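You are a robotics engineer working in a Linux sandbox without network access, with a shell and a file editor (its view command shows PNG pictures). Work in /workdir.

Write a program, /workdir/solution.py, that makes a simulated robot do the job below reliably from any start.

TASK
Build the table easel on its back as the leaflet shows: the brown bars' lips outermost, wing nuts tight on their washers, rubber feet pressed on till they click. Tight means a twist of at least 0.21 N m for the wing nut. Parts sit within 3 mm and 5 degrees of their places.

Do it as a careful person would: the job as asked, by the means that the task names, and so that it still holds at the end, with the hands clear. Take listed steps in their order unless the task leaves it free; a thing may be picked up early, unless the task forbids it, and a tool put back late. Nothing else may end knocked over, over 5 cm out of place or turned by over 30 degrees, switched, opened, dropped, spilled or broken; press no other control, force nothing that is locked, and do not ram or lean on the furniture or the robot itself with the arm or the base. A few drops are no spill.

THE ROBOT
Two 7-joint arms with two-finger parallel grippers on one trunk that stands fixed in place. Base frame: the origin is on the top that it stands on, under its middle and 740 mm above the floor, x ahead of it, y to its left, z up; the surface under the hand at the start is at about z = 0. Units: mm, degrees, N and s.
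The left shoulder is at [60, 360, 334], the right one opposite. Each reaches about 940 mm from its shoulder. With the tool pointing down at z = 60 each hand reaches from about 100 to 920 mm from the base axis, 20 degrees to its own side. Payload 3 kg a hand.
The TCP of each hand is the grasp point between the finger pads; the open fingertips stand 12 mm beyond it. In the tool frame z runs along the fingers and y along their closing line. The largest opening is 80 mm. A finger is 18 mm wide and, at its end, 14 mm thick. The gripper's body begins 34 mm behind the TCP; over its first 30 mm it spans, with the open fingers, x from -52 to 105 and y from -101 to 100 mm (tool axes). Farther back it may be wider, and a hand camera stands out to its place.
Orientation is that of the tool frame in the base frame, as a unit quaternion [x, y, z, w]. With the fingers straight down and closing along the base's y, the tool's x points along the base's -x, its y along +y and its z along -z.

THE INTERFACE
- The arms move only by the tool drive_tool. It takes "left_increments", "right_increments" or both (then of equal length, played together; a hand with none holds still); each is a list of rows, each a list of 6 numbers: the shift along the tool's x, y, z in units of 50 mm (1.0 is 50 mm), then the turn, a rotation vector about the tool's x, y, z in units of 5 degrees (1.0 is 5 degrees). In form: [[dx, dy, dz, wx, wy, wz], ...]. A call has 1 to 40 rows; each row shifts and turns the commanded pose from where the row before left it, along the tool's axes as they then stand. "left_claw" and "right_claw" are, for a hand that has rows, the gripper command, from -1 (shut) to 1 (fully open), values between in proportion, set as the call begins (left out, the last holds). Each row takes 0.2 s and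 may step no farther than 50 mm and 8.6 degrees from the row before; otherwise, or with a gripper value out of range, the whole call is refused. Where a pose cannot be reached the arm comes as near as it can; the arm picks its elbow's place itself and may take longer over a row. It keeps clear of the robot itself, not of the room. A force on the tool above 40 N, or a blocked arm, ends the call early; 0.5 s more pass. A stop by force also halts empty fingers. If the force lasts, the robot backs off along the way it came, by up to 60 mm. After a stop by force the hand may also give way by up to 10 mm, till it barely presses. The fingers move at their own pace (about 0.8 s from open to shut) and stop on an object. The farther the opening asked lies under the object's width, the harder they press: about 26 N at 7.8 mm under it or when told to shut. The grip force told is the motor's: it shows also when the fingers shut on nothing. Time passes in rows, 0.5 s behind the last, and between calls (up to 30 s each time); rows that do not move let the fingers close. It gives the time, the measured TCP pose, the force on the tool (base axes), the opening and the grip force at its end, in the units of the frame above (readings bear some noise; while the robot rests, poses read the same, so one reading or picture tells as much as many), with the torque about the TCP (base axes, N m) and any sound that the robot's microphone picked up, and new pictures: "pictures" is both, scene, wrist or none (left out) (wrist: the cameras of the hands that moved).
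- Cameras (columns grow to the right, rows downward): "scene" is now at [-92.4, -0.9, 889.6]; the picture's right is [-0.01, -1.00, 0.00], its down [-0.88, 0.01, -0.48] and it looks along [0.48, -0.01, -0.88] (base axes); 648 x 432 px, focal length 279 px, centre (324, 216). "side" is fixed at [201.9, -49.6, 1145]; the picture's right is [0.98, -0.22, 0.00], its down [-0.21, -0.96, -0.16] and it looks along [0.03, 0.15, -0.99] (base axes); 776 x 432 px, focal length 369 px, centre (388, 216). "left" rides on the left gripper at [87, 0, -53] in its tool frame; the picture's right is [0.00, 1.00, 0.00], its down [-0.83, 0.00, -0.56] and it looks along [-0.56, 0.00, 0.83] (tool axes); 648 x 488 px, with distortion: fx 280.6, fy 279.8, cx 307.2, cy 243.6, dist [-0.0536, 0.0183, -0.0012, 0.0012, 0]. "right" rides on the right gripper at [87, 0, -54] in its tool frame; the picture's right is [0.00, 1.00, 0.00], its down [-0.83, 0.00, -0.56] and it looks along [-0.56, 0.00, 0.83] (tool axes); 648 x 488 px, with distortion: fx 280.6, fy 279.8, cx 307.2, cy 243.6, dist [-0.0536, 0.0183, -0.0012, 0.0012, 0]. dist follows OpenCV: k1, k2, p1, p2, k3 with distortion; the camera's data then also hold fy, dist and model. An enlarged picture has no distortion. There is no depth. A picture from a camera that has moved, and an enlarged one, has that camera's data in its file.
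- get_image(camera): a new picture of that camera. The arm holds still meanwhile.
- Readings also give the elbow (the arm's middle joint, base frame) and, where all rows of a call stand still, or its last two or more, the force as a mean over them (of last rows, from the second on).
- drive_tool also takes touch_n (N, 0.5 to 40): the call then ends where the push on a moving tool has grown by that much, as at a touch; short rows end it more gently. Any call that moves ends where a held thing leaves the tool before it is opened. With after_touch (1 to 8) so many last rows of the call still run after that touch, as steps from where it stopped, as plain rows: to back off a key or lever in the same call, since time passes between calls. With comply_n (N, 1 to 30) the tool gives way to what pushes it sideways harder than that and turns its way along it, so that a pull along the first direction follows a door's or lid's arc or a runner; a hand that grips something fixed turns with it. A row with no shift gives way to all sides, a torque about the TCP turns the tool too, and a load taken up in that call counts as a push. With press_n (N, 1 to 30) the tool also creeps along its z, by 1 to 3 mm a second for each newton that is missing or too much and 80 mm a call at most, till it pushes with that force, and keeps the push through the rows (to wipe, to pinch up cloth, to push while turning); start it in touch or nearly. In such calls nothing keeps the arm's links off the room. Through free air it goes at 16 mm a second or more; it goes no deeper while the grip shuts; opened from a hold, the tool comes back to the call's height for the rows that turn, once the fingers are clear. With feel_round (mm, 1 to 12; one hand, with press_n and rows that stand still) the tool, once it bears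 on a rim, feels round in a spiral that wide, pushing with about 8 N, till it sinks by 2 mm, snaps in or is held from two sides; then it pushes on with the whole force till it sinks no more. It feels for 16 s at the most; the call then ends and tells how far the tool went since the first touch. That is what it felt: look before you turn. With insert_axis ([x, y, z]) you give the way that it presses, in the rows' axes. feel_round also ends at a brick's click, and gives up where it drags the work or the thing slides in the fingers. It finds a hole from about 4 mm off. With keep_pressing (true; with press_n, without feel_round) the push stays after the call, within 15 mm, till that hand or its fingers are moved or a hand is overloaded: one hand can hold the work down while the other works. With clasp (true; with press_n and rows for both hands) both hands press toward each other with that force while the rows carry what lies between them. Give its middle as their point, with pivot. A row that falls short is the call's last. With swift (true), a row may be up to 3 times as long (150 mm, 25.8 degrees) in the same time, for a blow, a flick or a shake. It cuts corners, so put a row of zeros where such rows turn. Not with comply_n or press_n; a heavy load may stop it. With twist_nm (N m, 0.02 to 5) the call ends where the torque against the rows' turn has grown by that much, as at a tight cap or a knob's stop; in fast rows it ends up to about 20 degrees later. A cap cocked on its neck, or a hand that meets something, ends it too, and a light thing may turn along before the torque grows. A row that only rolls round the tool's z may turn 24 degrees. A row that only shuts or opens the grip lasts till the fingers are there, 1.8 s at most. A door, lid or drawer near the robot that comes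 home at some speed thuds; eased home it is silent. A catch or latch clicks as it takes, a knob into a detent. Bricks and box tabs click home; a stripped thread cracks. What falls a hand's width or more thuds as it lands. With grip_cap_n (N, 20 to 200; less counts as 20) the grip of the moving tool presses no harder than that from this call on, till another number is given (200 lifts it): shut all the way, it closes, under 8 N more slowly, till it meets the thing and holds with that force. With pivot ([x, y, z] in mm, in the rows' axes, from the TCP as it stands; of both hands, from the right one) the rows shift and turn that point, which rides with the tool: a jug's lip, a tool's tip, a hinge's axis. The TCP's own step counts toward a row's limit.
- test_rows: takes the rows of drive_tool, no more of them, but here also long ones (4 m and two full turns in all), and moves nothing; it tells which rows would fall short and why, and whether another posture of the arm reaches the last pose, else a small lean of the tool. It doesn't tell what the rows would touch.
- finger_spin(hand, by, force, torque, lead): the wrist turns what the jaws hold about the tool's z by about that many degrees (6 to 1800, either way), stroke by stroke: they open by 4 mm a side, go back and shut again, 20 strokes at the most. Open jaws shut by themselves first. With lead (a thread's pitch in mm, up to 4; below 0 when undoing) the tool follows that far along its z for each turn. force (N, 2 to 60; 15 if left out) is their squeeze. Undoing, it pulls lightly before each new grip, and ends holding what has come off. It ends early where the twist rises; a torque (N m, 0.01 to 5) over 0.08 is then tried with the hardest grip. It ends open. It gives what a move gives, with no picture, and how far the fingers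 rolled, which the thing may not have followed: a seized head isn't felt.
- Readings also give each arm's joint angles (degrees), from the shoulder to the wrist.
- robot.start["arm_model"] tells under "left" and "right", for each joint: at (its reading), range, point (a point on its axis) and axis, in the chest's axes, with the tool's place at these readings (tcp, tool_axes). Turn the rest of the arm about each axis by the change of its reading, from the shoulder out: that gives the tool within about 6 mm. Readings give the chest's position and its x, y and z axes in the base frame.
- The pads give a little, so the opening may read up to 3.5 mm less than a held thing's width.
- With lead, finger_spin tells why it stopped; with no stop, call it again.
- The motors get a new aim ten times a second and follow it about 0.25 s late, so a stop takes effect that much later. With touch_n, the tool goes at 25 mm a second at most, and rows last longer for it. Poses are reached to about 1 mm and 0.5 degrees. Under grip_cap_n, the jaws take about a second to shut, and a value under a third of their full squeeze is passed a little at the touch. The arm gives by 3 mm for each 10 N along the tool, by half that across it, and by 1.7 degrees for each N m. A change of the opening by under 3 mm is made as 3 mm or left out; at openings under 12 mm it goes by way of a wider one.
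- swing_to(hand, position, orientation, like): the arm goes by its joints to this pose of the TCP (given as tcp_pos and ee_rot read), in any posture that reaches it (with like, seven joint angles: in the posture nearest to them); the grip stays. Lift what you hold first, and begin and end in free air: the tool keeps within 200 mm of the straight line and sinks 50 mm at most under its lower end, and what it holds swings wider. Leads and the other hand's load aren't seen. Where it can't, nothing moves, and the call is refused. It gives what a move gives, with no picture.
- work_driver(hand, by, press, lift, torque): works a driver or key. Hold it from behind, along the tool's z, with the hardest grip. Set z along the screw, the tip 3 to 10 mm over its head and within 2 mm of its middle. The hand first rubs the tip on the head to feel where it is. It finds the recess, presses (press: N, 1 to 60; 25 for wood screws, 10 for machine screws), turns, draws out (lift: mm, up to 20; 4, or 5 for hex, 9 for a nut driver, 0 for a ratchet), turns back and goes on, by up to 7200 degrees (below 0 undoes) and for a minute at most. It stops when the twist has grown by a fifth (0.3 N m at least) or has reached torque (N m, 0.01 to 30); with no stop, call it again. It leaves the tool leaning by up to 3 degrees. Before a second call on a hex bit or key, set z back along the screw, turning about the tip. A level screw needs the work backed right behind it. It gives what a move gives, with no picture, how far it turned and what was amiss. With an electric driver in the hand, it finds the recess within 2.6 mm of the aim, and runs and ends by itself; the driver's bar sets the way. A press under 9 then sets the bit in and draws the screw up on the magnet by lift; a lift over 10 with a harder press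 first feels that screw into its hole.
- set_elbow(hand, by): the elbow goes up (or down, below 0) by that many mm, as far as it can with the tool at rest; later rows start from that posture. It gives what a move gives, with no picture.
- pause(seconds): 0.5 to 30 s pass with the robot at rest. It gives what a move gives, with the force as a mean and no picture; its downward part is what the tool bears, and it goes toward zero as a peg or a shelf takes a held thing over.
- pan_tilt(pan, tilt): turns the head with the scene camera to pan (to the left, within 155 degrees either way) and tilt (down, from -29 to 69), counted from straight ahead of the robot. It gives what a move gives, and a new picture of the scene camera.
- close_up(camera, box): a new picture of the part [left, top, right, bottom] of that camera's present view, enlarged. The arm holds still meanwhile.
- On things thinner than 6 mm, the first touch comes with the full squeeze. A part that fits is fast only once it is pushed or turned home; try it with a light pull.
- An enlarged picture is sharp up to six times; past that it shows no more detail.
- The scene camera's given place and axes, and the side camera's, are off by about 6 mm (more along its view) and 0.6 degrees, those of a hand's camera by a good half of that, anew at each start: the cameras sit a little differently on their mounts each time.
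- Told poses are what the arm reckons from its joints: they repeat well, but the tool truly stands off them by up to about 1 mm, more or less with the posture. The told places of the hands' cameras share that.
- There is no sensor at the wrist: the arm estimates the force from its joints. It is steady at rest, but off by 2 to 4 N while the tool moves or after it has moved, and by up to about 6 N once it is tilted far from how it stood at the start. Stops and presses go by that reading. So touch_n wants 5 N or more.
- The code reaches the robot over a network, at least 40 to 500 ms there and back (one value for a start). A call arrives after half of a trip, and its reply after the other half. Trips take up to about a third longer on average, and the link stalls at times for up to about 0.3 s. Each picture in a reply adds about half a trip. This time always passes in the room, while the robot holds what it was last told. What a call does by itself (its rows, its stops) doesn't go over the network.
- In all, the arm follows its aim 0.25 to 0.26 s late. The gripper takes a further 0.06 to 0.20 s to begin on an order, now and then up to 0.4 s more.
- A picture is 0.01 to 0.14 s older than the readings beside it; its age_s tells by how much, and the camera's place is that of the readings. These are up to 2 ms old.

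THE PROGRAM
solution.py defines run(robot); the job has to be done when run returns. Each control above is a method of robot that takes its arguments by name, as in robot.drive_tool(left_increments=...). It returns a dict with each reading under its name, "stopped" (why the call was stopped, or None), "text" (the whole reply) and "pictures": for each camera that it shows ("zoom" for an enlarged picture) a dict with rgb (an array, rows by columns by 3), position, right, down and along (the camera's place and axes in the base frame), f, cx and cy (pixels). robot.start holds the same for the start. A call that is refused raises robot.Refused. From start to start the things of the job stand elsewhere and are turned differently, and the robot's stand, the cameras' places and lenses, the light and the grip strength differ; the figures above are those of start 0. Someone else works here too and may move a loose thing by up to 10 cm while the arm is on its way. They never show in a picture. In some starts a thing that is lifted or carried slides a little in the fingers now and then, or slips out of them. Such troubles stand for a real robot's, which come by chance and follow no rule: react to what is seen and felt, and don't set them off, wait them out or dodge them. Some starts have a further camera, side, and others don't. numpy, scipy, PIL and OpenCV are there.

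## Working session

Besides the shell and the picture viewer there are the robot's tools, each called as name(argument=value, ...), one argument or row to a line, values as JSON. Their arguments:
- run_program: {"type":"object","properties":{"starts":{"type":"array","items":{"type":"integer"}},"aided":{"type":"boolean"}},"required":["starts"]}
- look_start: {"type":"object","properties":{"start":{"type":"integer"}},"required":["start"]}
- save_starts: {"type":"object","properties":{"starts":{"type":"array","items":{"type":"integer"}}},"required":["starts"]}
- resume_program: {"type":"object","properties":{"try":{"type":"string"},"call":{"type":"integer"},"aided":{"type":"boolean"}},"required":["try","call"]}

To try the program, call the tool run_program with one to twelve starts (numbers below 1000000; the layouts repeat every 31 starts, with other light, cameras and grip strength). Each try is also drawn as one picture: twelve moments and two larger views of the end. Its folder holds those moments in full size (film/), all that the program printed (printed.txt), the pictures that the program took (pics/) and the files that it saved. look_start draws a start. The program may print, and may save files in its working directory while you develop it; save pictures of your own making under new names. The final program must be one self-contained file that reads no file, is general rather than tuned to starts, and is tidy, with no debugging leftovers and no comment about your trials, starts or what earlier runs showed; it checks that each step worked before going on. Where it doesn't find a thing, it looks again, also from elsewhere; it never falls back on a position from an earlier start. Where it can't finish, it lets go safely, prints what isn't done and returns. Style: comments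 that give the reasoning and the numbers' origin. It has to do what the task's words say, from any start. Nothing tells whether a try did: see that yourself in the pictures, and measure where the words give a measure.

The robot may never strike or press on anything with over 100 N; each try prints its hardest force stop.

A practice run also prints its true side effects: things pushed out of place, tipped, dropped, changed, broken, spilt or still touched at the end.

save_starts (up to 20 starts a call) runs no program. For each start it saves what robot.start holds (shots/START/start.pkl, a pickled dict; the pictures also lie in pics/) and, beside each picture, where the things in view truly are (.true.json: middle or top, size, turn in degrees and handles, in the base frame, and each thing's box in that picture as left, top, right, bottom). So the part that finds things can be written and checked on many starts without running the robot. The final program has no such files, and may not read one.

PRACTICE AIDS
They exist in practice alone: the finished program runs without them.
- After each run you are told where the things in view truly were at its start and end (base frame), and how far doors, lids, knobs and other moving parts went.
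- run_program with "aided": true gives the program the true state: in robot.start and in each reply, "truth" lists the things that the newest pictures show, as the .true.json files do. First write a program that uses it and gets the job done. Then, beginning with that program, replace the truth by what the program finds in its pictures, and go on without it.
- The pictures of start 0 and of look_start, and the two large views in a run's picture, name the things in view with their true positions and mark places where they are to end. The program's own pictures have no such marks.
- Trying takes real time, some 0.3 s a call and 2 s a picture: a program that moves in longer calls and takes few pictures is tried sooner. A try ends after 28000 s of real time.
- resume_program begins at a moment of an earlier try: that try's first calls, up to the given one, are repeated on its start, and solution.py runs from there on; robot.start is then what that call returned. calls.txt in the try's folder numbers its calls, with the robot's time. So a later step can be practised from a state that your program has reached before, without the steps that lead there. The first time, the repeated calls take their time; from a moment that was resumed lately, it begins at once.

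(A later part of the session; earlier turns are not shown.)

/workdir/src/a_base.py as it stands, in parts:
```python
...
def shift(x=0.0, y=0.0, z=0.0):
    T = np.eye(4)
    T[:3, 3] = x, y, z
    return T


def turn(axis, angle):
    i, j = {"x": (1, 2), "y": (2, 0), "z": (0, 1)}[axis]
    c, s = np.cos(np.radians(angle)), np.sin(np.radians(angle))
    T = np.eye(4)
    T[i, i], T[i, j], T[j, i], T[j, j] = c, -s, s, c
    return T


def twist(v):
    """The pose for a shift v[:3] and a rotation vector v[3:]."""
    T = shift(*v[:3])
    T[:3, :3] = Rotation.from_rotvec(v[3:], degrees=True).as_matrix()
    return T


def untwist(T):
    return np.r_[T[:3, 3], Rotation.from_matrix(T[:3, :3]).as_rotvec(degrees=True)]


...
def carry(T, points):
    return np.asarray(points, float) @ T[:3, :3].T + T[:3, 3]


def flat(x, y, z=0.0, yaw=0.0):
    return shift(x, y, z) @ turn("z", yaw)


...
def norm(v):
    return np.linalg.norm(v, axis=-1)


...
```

View /workdir/pics/a.png

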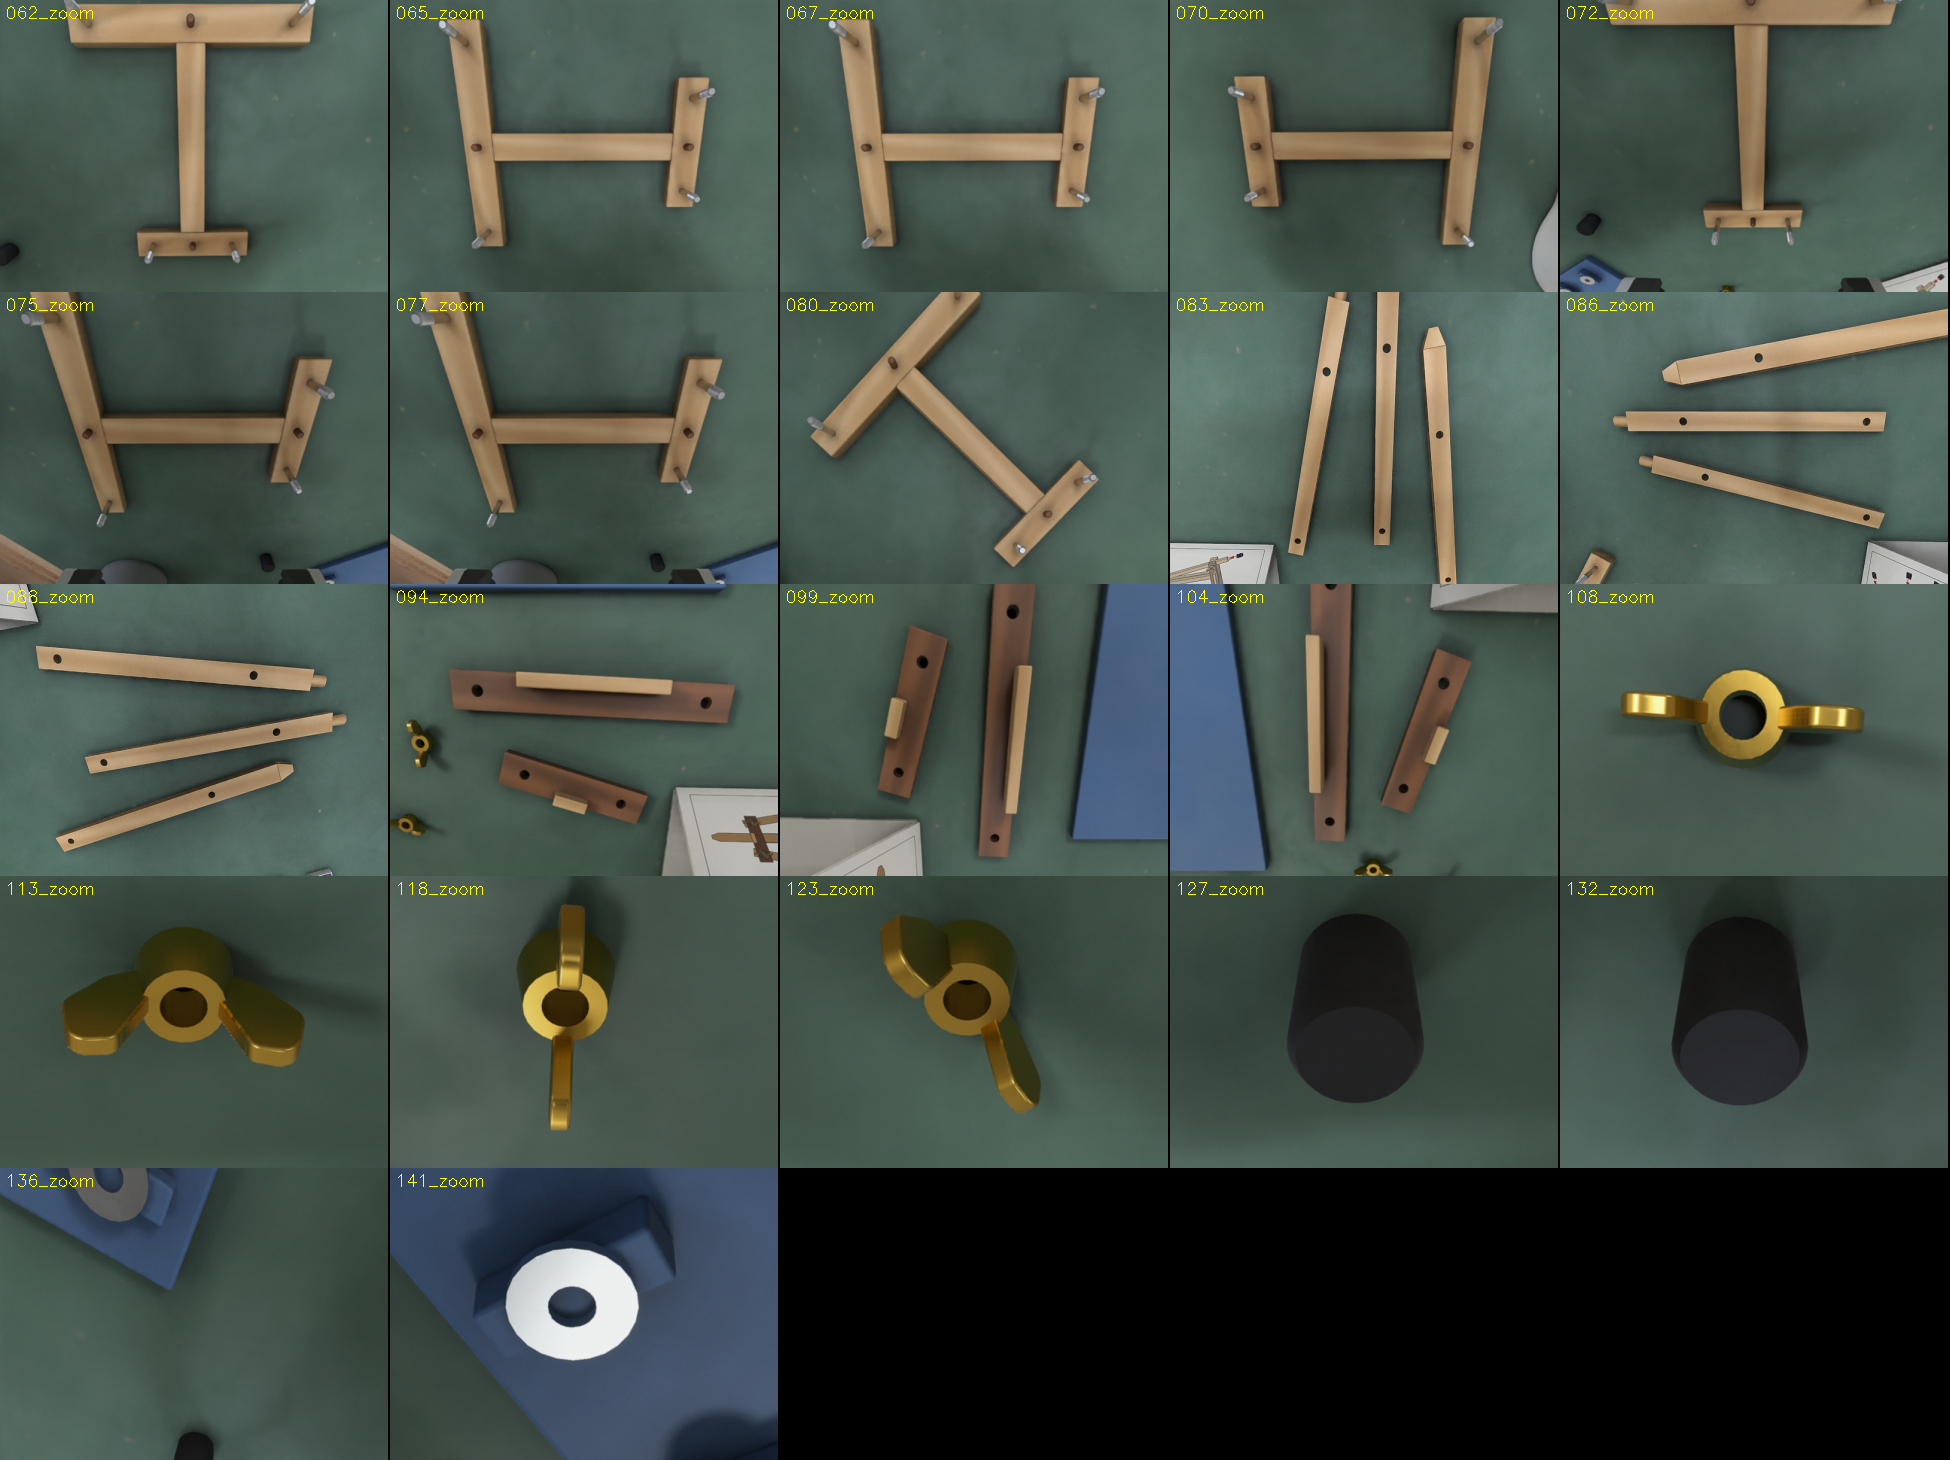

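```bash
cd /workdir
cat > src/c_shapes.py <<'E'

# ---------------------------------------------------------------- the parts
# Sizes are those of the kit, measured in the hand cameras' pictures. Every part has z up and its
# origin on its underside, midway between its holes.

class Shape:
    """A part as convex solids, with points along the edges that a camera can find.

    solids: (corners, ink); rings: (centre, radius, ink outside), rims that face up;
    marks: (light point, dark point), which tell the part's ends and sides apart.
    """

    def __init__(self, solids, rings=(), marks=(), step=6.0):
        self.solids = [np.array(corners, float) for corners, _ in solids]
        self.inks = [ink for _, ink in solids]
        self.marks = np.array(marks, float).reshape(-1, 2, 3)
        self.boxes = np.array([[s.min(0), s.max(0)] for s in self.solids])
        self.middle = (self.boxes[:, 0].min(0) + self.boxes[:, 1].max(0)) / 2
        self.radius = norm(np.vstack(self.solids) - self.middle).max()
        self.faces, rows = [], []
        for index, corners in enumerate(self.solids):
            hull = ConvexHull(corners)
            self.faces.append(np.unique(hull.equations.round(5), axis=0))
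            normal = hull.equations[:, :3]
            for i, j in [(i, j) for i, near in enumerate(hull.neighbors) for j in near if i < j]:
                if normal[i] @ normal[j] < 0.9999:
                    a, b = corners[np.intersect1d(hull.simplices[i], hull.simplices[j])]
                    count = int(np.clip(norm(b - a) / 2.5, 1, 4) + norm(b - a) / step / 2)
                    rows += [(a + (b - a) * (k + 0.5) / count, (b - a) / norm(b - a), normal[i], normal[j],
                              index, self.inks[index]) for k in range(count)]
        for centre, radius, ink in rings:
            for angle in range(0, 360, 15):
                out, along, up = turn("z", angle)[:3, :3].T
                rows.append((centre + radius * out, along, up, -out, -1, ink))
        self.point, self.along, self.face_a, self.face_b, self.solid, self.ink = map(np.array, zip(*rows))


def block(x0, x1, y0, y1, z0, z1):
    return list(itertools.product((x0, x1), (y0, y1), (z0, z1)))


def lathe(profile, T=np.eye(4), sides=24):
    """Corners of a round solid about T's z axis; profile lists (radius, height)."""
    angles = np.arange(sides) * 2 * np.pi / sides
    return carry(T, [(r * np.cos(a), r * np.sin(a), z) for r, z in profile for a in angles])


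PLY = 12.0                                  # thickness of all the wooden parts
STUD_TOP, DOWEL_TOP = 50.0, 21.0
DOWELS = np.array([(-87.5, 0), (87.5, 0)])  # the frame's x runs from the long cross bar to the short one
STUDS = np.array([(-87.5, 75), (-87.5, -75), (87.5, 37), (87.5, -37)])
LEG_SPAN = norm(STUDS[2] - STUDS[0])
PEG_ROOT, PEG_TIP = -LEG_SPAN / 2 - 55, -LEG_SPAN / 2 - 69
WASHER_THICK, NUT_BOSS, FOOT_LONG = 1.6, 10.0, 20.0
BOARD_TOP, RIDGE_TOP = 9.0, 17.0

STUD_PROFILE = [(3, 37), (3, STUD_TOP - 1.2), (2, STUD_TOP)]


def drilled(solids, span, marks=(), bore=3.6):
    holes = [(side * span / 2, 0, PLY) for side in (1, -1)]
    beside = [((x + way * 9, 0, z), (x, 0, z)) for x, _, z in holes for way in (1, -1)]
    return Shape(solids, [(np.array(hole), bore, "hole") for hole in holes], list(marks) or beside)


def lipped(half, span, lip_half, lip_thick, lip_top):
    """A brown bar; its pale lip stands along the edge at +y."""
    lip = 12 - lip_thick / 2
    return drilled([(block(-half, half, -12, 12, 0, PLY), "warm"),
                    (block(-lip_half, lip_half, 12 - lip_thick, 12, PLY, lip_top), "warm")], span,
                   [((x, lip, lip_top), (x * 3.2 if lip_half < 20 else x * 1.9, 0, PLY)) for x in (-0.7 * lip_half, 0.7 * lip_half)])


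def wing(side):
    outline = [(4.6, 2.2), (11.5, 6.0), (16.5, 13.0), (16.0, 16.3), (12.0, 17.6), (4.6, 9.0)]
    return [(side * x, y, z) for x, z in outline for y in (-1.5, 1.5)]


SHAPES = {
    "frame": Shape(
        [(block(-99.5, -75.5, -90, 90, 0, PLY), "warm"), (block(75.5, 99.5, -52, 52, 0, PLY), "warm"),
         (block(-75.5, 75.5, -12, 12, 0, PLY), "warm")]
        + [(lathe([(3, PLY), (3, DOWEL_TOP - 1), (2.2, DOWEL_TOP)], shift(*d), 12), "hole") for d in DOWELS]
        + [(lathe(STUD_PROFILE, shift(*s), 12), "steel") for s in STUDS],
        marks=[((x, y + 9, PLY), (x, y, DOWEL_TOP - 2)) for x, y in DOWELS]),
    "mast": drilled([(block(-99.5, 162.5, -10, 10, 0, PLY) + block(180.5, 180.5, -4, 4, 0, PLY)[:4], "warm")], 175),
    "leg": drilled([(block(PEG_ROOT, LEG_SPAN / 2 + 18, -9, 9, 0, PLY), "warm"),
                    (lathe([(5, PEG_TIP), (5, PEG_ROOT)], shift(z=PLY / 2) @ turn("y", 90), 16), "warm")], LEG_SPAN),
    "ledge": lipped(92, 150, 45, 6, 32),
    "bar": lipped(54, 74, 12, 8, 24),
    "washer": Shape([(lathe([(9, 0), (9, WASHER_THICK)]), "steel")], [(np.array([0, 0, WASHER_THICK]), 3.3, "rim")]),
    "nut": Shape([(lathe([(7, 0), (5.7, NUT_BOSS)]), "warm"), (wing(1), "warm"), (wing(-1), "warm")],
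                 [(np.array([0, 0, NUT_BOSS]), 3.15, "rim")]),
    "foot": Shape([(lathe([(8.9, 0), (8.9, FOOT_LONG - 2), (7.7, FOOT_LONG)]), "black")]),
    "stud": Shape([(lathe(STUD_PROFILE, sides=16), "steel")]),
}


def hand_solids(opening):
    """The pads, the fingers' shanks and the hand's body in the tool frame, a little oversize."""
    solids = [block(-20, 20, -102, 102, -100, -33)]
    for side in (1, -1):
        inner = opening / 2 - 0.4
        pad = block(-9.6, 9.6, inner, inner + 15, -7.5, 12.5)
        shank = block(-9.6, 9.6, inner + 6, inner + 15.5, -7, -6) + block(-11.5, 11.5, inner + 10, inner + 27, -36, -22)
        solids += [np.array(pad) * (1, side, 1), np.array(shank) * (1, side, 1)]
    return [np.array(solid, float) for solid in solids]

E
cat > src/d_view.py <<'E'

# ---------------------------------------------------------------- pictures

def ramp(value, low, high):
    return np.clip((value - low) / (high - low), 0, 1)


def tints(rgb):
    """Red and blue against green, as logarithms, so that shade does not change them."""
    log = np.log(rgb + 8.0)
    return log[..., 0] - log[..., 1], log[..., 2] - log[..., 1], log[..., 1]


def mat_colour(rgb):
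    """The tints of the green mat in this camera: the yardstick for its colour cast."""
    red, blue, light = tints(cv2.blur(rgb, (5, 5)).astype(np.float32))
    green = (red < -0.13) & (blue < 0.05)
    if green.mean() < 0.03:
        return None
    return np.array([np.median(tint[green]) for tint in (red, blue, light)])


class View:
    """One picture, free of distortion, with the camera's pose and what hides things in it."""

    def __init__(self, picture, fix=np.eye(4), mat=None, tool=None, opening=80.0):
        rgb = np.ascontiguousarray(picture["rgb"][..., :3])
        self.f = np.array([picture["f"], picture.get("fy", picture["f"])])
        # The camera's data count from a pixel's corner, OpenCV from its middle.
        self.centre = np.array([picture["cx"], picture["cy"]]) - 0.5
        if picture.get("dist") is not None:
            K = np.array([[self.f[0], 0, self.centre[0]], [0, self.f[1], self.centre[1]], [0, 0, 1]])
            rgb = cv2.undistort(rgb, K, np.array(picture["dist"], float))
        self.rgb = rgb.astype(np.float32)
        self.size = np.array(rgb.shape[1::-1])
        self.told = shift(*picture["position"])
        self.told[:3, :3] = Rotation.from_matrix(np.c_[picture["right"], picture["down"], picture["along"]]).as_matrix()
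        self.T = self.told @ fix
        self.mat = mat_colour(rgb) if mat is None else mat
        self.tool = tool
        self.hiders = [] if tool is None else [carry(tool, solid) for solid in hand_solids(opening)]

    def project(self, points):
        p = carry(inv(self.T), points)
        return p[..., :2] / np.maximum(p[..., 2:], 1) * self.f + self.centre

    def ground(self, pixels, z):
        """Where the rays through these pixels meet the level z."""
        slope = (np.asarray(pixels, float) - self.centre) / self.f
        rays = np.concatenate([slope, np.ones_like(slope[..., :1])], -1) @ self.T[:3, :3].T
        return self.T[:3, 3] + rays * (z - self.T[2, 3]) / np.minimum(rays[..., 2:], -1e-3)

    def inside(self, pixels, margin=2):
        return ((pixels >= margin) & (pixels <= self.size - 1 - margin)).all(-1)

    def colours(self, pixels):
        grid = np.asarray(pixels, np.float32).reshape(len(pixels), -1, 2)
        found = cv2.remap(self.rgb, grid, None, cv2.INTER_LINEAR, borderMode=cv2.BORDER_REPLICATE)
        return found.reshape(np.shape(pixels)[:-1] + (3,))

    def ink(self, rgb, name):
        """How surely (0 to 1) each colour is of this kind, judged against the mat's."""
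        red, blue, light = (tint - base for tint, base in zip(tints(rgb), self.mat))
        warmth = red - blue
        if name == "warm":      # wood and brass have far more red than blue
            return ramp(warmth, 0.25, 0.45)
        if name == "mat":
            return ramp(-red, -0.2, -0.12) * ramp(-abs(blue), -0.3, -0.2)
        if name == "board":
            return ramp(-warmth, 0.2, 0.35)
        grey = ramp(red, 0.1, 0.2) * ramp(-abs(warmth - 0.08), -0.32, -0.2)
        if name == "black":
            return grey * ramp(-light, 0.1, 0.35)
        return grey

    def paint(self, solids, grow=0):
        """The mask of these convex solids (corners in the base frame)."""
        mask = np.zeros(self.size[::-1], np.uint8)
        for corners in solids:
            hull = cv2.convexHull(np.clip(self.project(corners), -1e4, 1e4).astype(np.float32))
            cv2.fillConvexPoly(mask, (hull * 8).round().astype(np.int32), 1, shift=3)
        return cv2.dilate(mask, np.ones((2 * grow + 1,) * 2, np.uint8)) if grow else mask


def hidden(eye, points, faces):
    """Which points lie behind or within the convex solid with these faces, as seen from eye."""
    at_eye = faces[:, :3] @ eye + faces[:, 3]
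    rate = (points - eye) @ faces[:, :3].T
    with np.errstate(divide="ignore", invalid="ignore"):
        crossing = -at_eye / rate
    enters = np.where(rate < 0, crossing, 0).max(1)
    leaves = np.where(rate > 0, crossing, 1).min(1)
    return np.minimum(leaves, 1) > enters


def find_edges(view, shape, T, reach, hiders=()):
    """Look across each visible edge of the shape at T, up to reach mm either way.

    Gives the shape's points, the pixels where their edges were found, the edges' normals in the
    picture, the mm for each pixel there, and a weight from 0 to 1 for each find.
    """
    eye = carry(inv(T), view.T[:3, 3])
    sight = eye - shape.point
    front_a, front_b = (sight * shape.face_a).sum(1) > 0, (sight * shape.face_b).sum(1) > 0
    ring = shape.solid < 0
    keep = np.flatnonzero(np.where(ring, front_a, front_a != front_b))
    points = carry(T, shape.point[keep])
    pixels = view.project(points)
    scale = carry(inv(view.T), points)[:, 2] / view.f[0]
    seen = view.inside(pixels, 4) & (scale > 0)
    for index, faces in enumerate(shape.faces):
        own = (shape.solid[keep] == index) | (ring[keep] & (index == 0))
        seen &= own | ~hidden(eye, shape.point[keep], faces + (0, 0, 0, -0.15))
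    for corners in list(view.hiders) + list(hiders):
        seen &= ~hidden(view.T[:3, 3], points, ConvexHull(corners).equations)
    keep, points, pixels, scale = keep[seen], points[seen], pixels[seen], scale[seen]
    if len(keep) < 3:
        return shape.point[:0], pixels[:0], pixels[:0], scale[:0], scale[:0]
    along = view.project(points + 0.1 * shape.along[keep] @ T[:3, :3].T) - pixels
    along /= norm(along)[:, None] + 1e-9
    normal = along[:, ::-1] * (1, -1)
    outward = np.where(ring[keep, None], shape.face_b[keep], shape.face_a[keep] + shape.face_b[keep])
    outward = view.project(points + 0.1 * outward @ T[:3, :3].T) - pixels
    normal *= np.sign((normal * outward).sum(1) + 1e-12)[:, None]

    stride = np.maximum(reach / scale / 12, 0.6)[:, None]
    steps = np.arange(-15, 16)
    lines = pixels[:, None] + (steps * stride)[..., None] * normal[:, None]
    profile = sum(view.colours(lines + k * (stride * along)[:, None]) for k in (-1.2, 0, 1.2)) / 3
    before, after = profile[:, :-6], profile[:, 6:]
    contrast = norm(profile[:, 4:-2] - profile[:, 2:-4]) / (norm(profile[:, 3:-3]) + 60)
    # The part's own colour should end at its edge; a hole is darker than what surrounds it.
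    right_way = np.full(contrast.shape, 0.5)
    for ink in set(shape.ink[keep]) - {"rim"}:
        rows = shape.ink[keep] == ink
        if ink == "hole":
            darker = np.log((before[rows].sum(-1) + 30) / (after[rows].sum(-1) + 30))
            right_way[rows] = ramp(np.where(ring[keep][rows, None], darker, -darker), 0, 0.3)
        else:
            right_way[rows] = np.maximum(view.ink(before[rows], ink) - view.ink(after[rows], ink), 0)
    distance = abs(steps[3:-3]) * stride * scale[:, None] / np.maximum(reach, 1.5 * scale[:, None])
    merit = np.sqrt(contrast) * (0.2 + right_way) * np.exp(-distance ** 2 / 2) * (distance <= 1.01)
    rows = np.arange(len(keep))
    best = np.clip(merit.argmax(1), 1, merit.shape[1] - 2)
    for _ in range(2):
        best = np.clip(best - 1 + contrast[rows[:, None], best[:, None] + (-1, 0, 1)].argmax(1), 1, merit.shape[1] - 2)
    low, mid, high = (contrast[rows, best + k] for k in (-1, 0, 1))
    offset = steps[3:-3][best] + np.clip((high - low) / np.maximum(2 * (2 * mid - low - high), 1e-6), -0.5, 0.5)
    weight = ramp(mid, 0.015, 0.06) * (0.3 + 0.7 * ramp(right_way[rows, best], 0, 0.5))
    return shape.point[keep], pixels + offset[:, None] * stride * normal, normal, scale, weight


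ON_TABLE = np.array([30, 30, 0, 0, 0, 30.0])


def fit(view, shape, T, give=ON_TABLE, reaches=(5, 3, 1.5, 0.8), hiders=(), axes=np.eye(3)):
    """Move the shape from T till its edges lie on the picture's.

    give: how far it may be off along and about the axes (mm, degrees; 0 holds it).
    Gives the pose, and the share of its visible edges that were found in place.
    """
    start, change, support = T, np.zeros(6), 0.0
    pivot = shift(*T[:3, 3])
    pivot[:3, :3] = axes

    def moved(v):
        return pivot @ twist(v) @ inv(pivot) @ start

    for reach in reaches:
        points, found, normal, scale, weight = find_edges(view, shape, T, reach, hiders)
        if len(points) < 8:
            return T, 0.0

        def miss(v):
            return ((view.project(carry(moved(v), points)) - found) * normal).sum(1) * scale

        error = miss(change)
        slope = np.stack([(miss(change + 0.01 * unit) - error) / 0.01 * size if size else 0 * error
                          for unit, size in zip(np.eye(6), give)], 1)
        now = np.divide(change, give, out=np.zeros(6), where=np.array(give) > 0)
        step = np.zeros(6)
        for width in (1.0, 0.6, 0.4, 0.4):
            # Neighbouring edge points err alike, so each counts as uncertain by 0.4 mm.
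            trust = weight / (1 + ((error + slope @ step) / np.maximum(width * reach / 2, scale / 2)) ** 2) ** 2 / 0.4 ** 2
            step = -np.linalg.solve((slope.T * trust) @ slope + np.eye(6), (slope.T * trust) @ error + now)
        change = change + step * give
        T = moved(change)
        support = float(np.mean(ramp(weight, 0, 0.6) * (abs(error + slope @ step) < np.maximum(0.6, 1.1 * scale))))
    return T, support

E
cat > dbg.py <<'E'
import pickle,glob,json,os,time
exec(''.join(open(f).read() for f in sorted(glob.glob('src/*.py'))))
np.set_printoptions(precision=2,suppress=True,linewidth=200)
def overlay(view,items,k=1,reach=1.0):
    im=cv2.resize(view.rgb.astype(np.uint8)[...,::-1].copy(),None,fx=k,fy=k,interpolation=cv2.INTER_CUBIC)
    for shape,T in items:
        P,found,n,sc,w=find_edges(view,shape,T,reach)
        for p,f,ww in zip(view.project(carry(T,P)),found,w):
            cv2.circle(im,tuple(((p+.5)*k*8-4).astype(int)),8,(0,0,255) if ww>.3 else (255,0,255),-1,cv2.LINE_AA,3)
    return im
def grid(ims,cols,out='pics/a.png',w=None):
    if w: ims=[cv2.resize(i,(w,w*3//4),interpolation=cv2.INTER_AREA) for i in ims]
    ims=list(ims)
    while len(ims)%cols: ims.append(ims[0]*0)
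    cv2.imwrite(out,np.vstack([np.hstack(ims[i:i+cols]) for i in range(0,len(ims),cols)]))
E
cat > t.py <<'E'
exec(open('dbg.py').read())
Z=pickle.load(open('runs/009_start0/zooms.pkl','rb'))
s=pickle.load(open('shots/0/start.pkl','rb')); mats={h:mat_colour(s['pictures'][h]['rgb']) for h in HANDS}; print(mats)
obs=[];ims=[]
for i in (0,1,3,4,5,7):
    h,p,_=Z[i]; v=View(p,mat=mats[h]); T=flat(207,146,0,-34)
    t=time.time(); T,sup=fit(v,SHAPES['frame'],T,np.array([10,10,10,3,3,3.]),(8,6,4,2,1,.7)); print(i,untwist(T),sup,time.time()-t)
    obs.append((v,find_edges(v,SHAPES['frame'],T,.7))); ims.append(overlay(v,[(SHAPES['frame'],T)]))
def res(x):
    out=[]
    for v,(P,f,n,sc,w) in obs:
        v.T=v.told@twist(x[:6]); out.append(((v.project(carry(flat(x[6],x[7],0,x[8]),P))-f)*n).sum(1)*sc*w)
    return np.concatenate(out)
r=least_squares(res,np.r_[np.zeros(6),207,146,-34],loss='soft_l1',f_scale=.3); print(r.x,np.std(r.fun))
pickle.dump(twist(r.x[:6]),open('fix_r0.pkl','wb'))
for v,_ in obs: print(untwist(fit(v,SHAPES['frame'],flat(r.x[6],r.x[7],0,r.x[8]),np.array([10,10,10,3,3,3.]),(2,1,.7))[0]))
grid(ims,3)
E
python3 t.py
```

```text
{'left': array([-0.23, -0.08,  4.61], dtype=float32), 'right': array([-0.22, -0.12,  4.62], dtype=float32)}
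0 [205.29 144.42  -4.98  -0.3    0.1  -33.85] 0.6880516372334939 0.02754354476928711
1 [205.48 148.14  -5.03  -0.03   0.38 -33.85] 0.6736124770579932 0.02300715446472168
3 [208.86 143.83  -5.07  -0.15  -0.38 -33.83] 0.6849323446317462 0.019907474517822266
4 [207.05 142.8   -7.7   -0.66  -1.19 -33.92] 0.6894853580178637 0.01934647560119629
5 [204.66 146.05  -5.52  -0.09   0.45 -34.01] 0.6299764261042812 0.021618366241455078
7 [204.13 147.86  -4.44  -0.21   0.29 -33.8 ] 0.6341463414634146 0.022284746170043945
[  0.82   2.28  -5.34  -0.1    0.44  -0.11 207.25 145.97 -33.62] 0.5209707771242373
[207.41 146.04   0.81   0.03  -0.12 -33.6 ]
[207.17 145.98   0.77  -0.21   0.07 -33.6 ]
[207.22 146.     0.72   0.05  -0.06 -33.59]
[207.46 145.46  -1.94  -0.33  -1.16 -33.6 ]
[207.28 145.81   0.28  -0.26   0.16 -33.63]
[207.26 145.99   0.93  -0.11  -0.14 -33.66]
```

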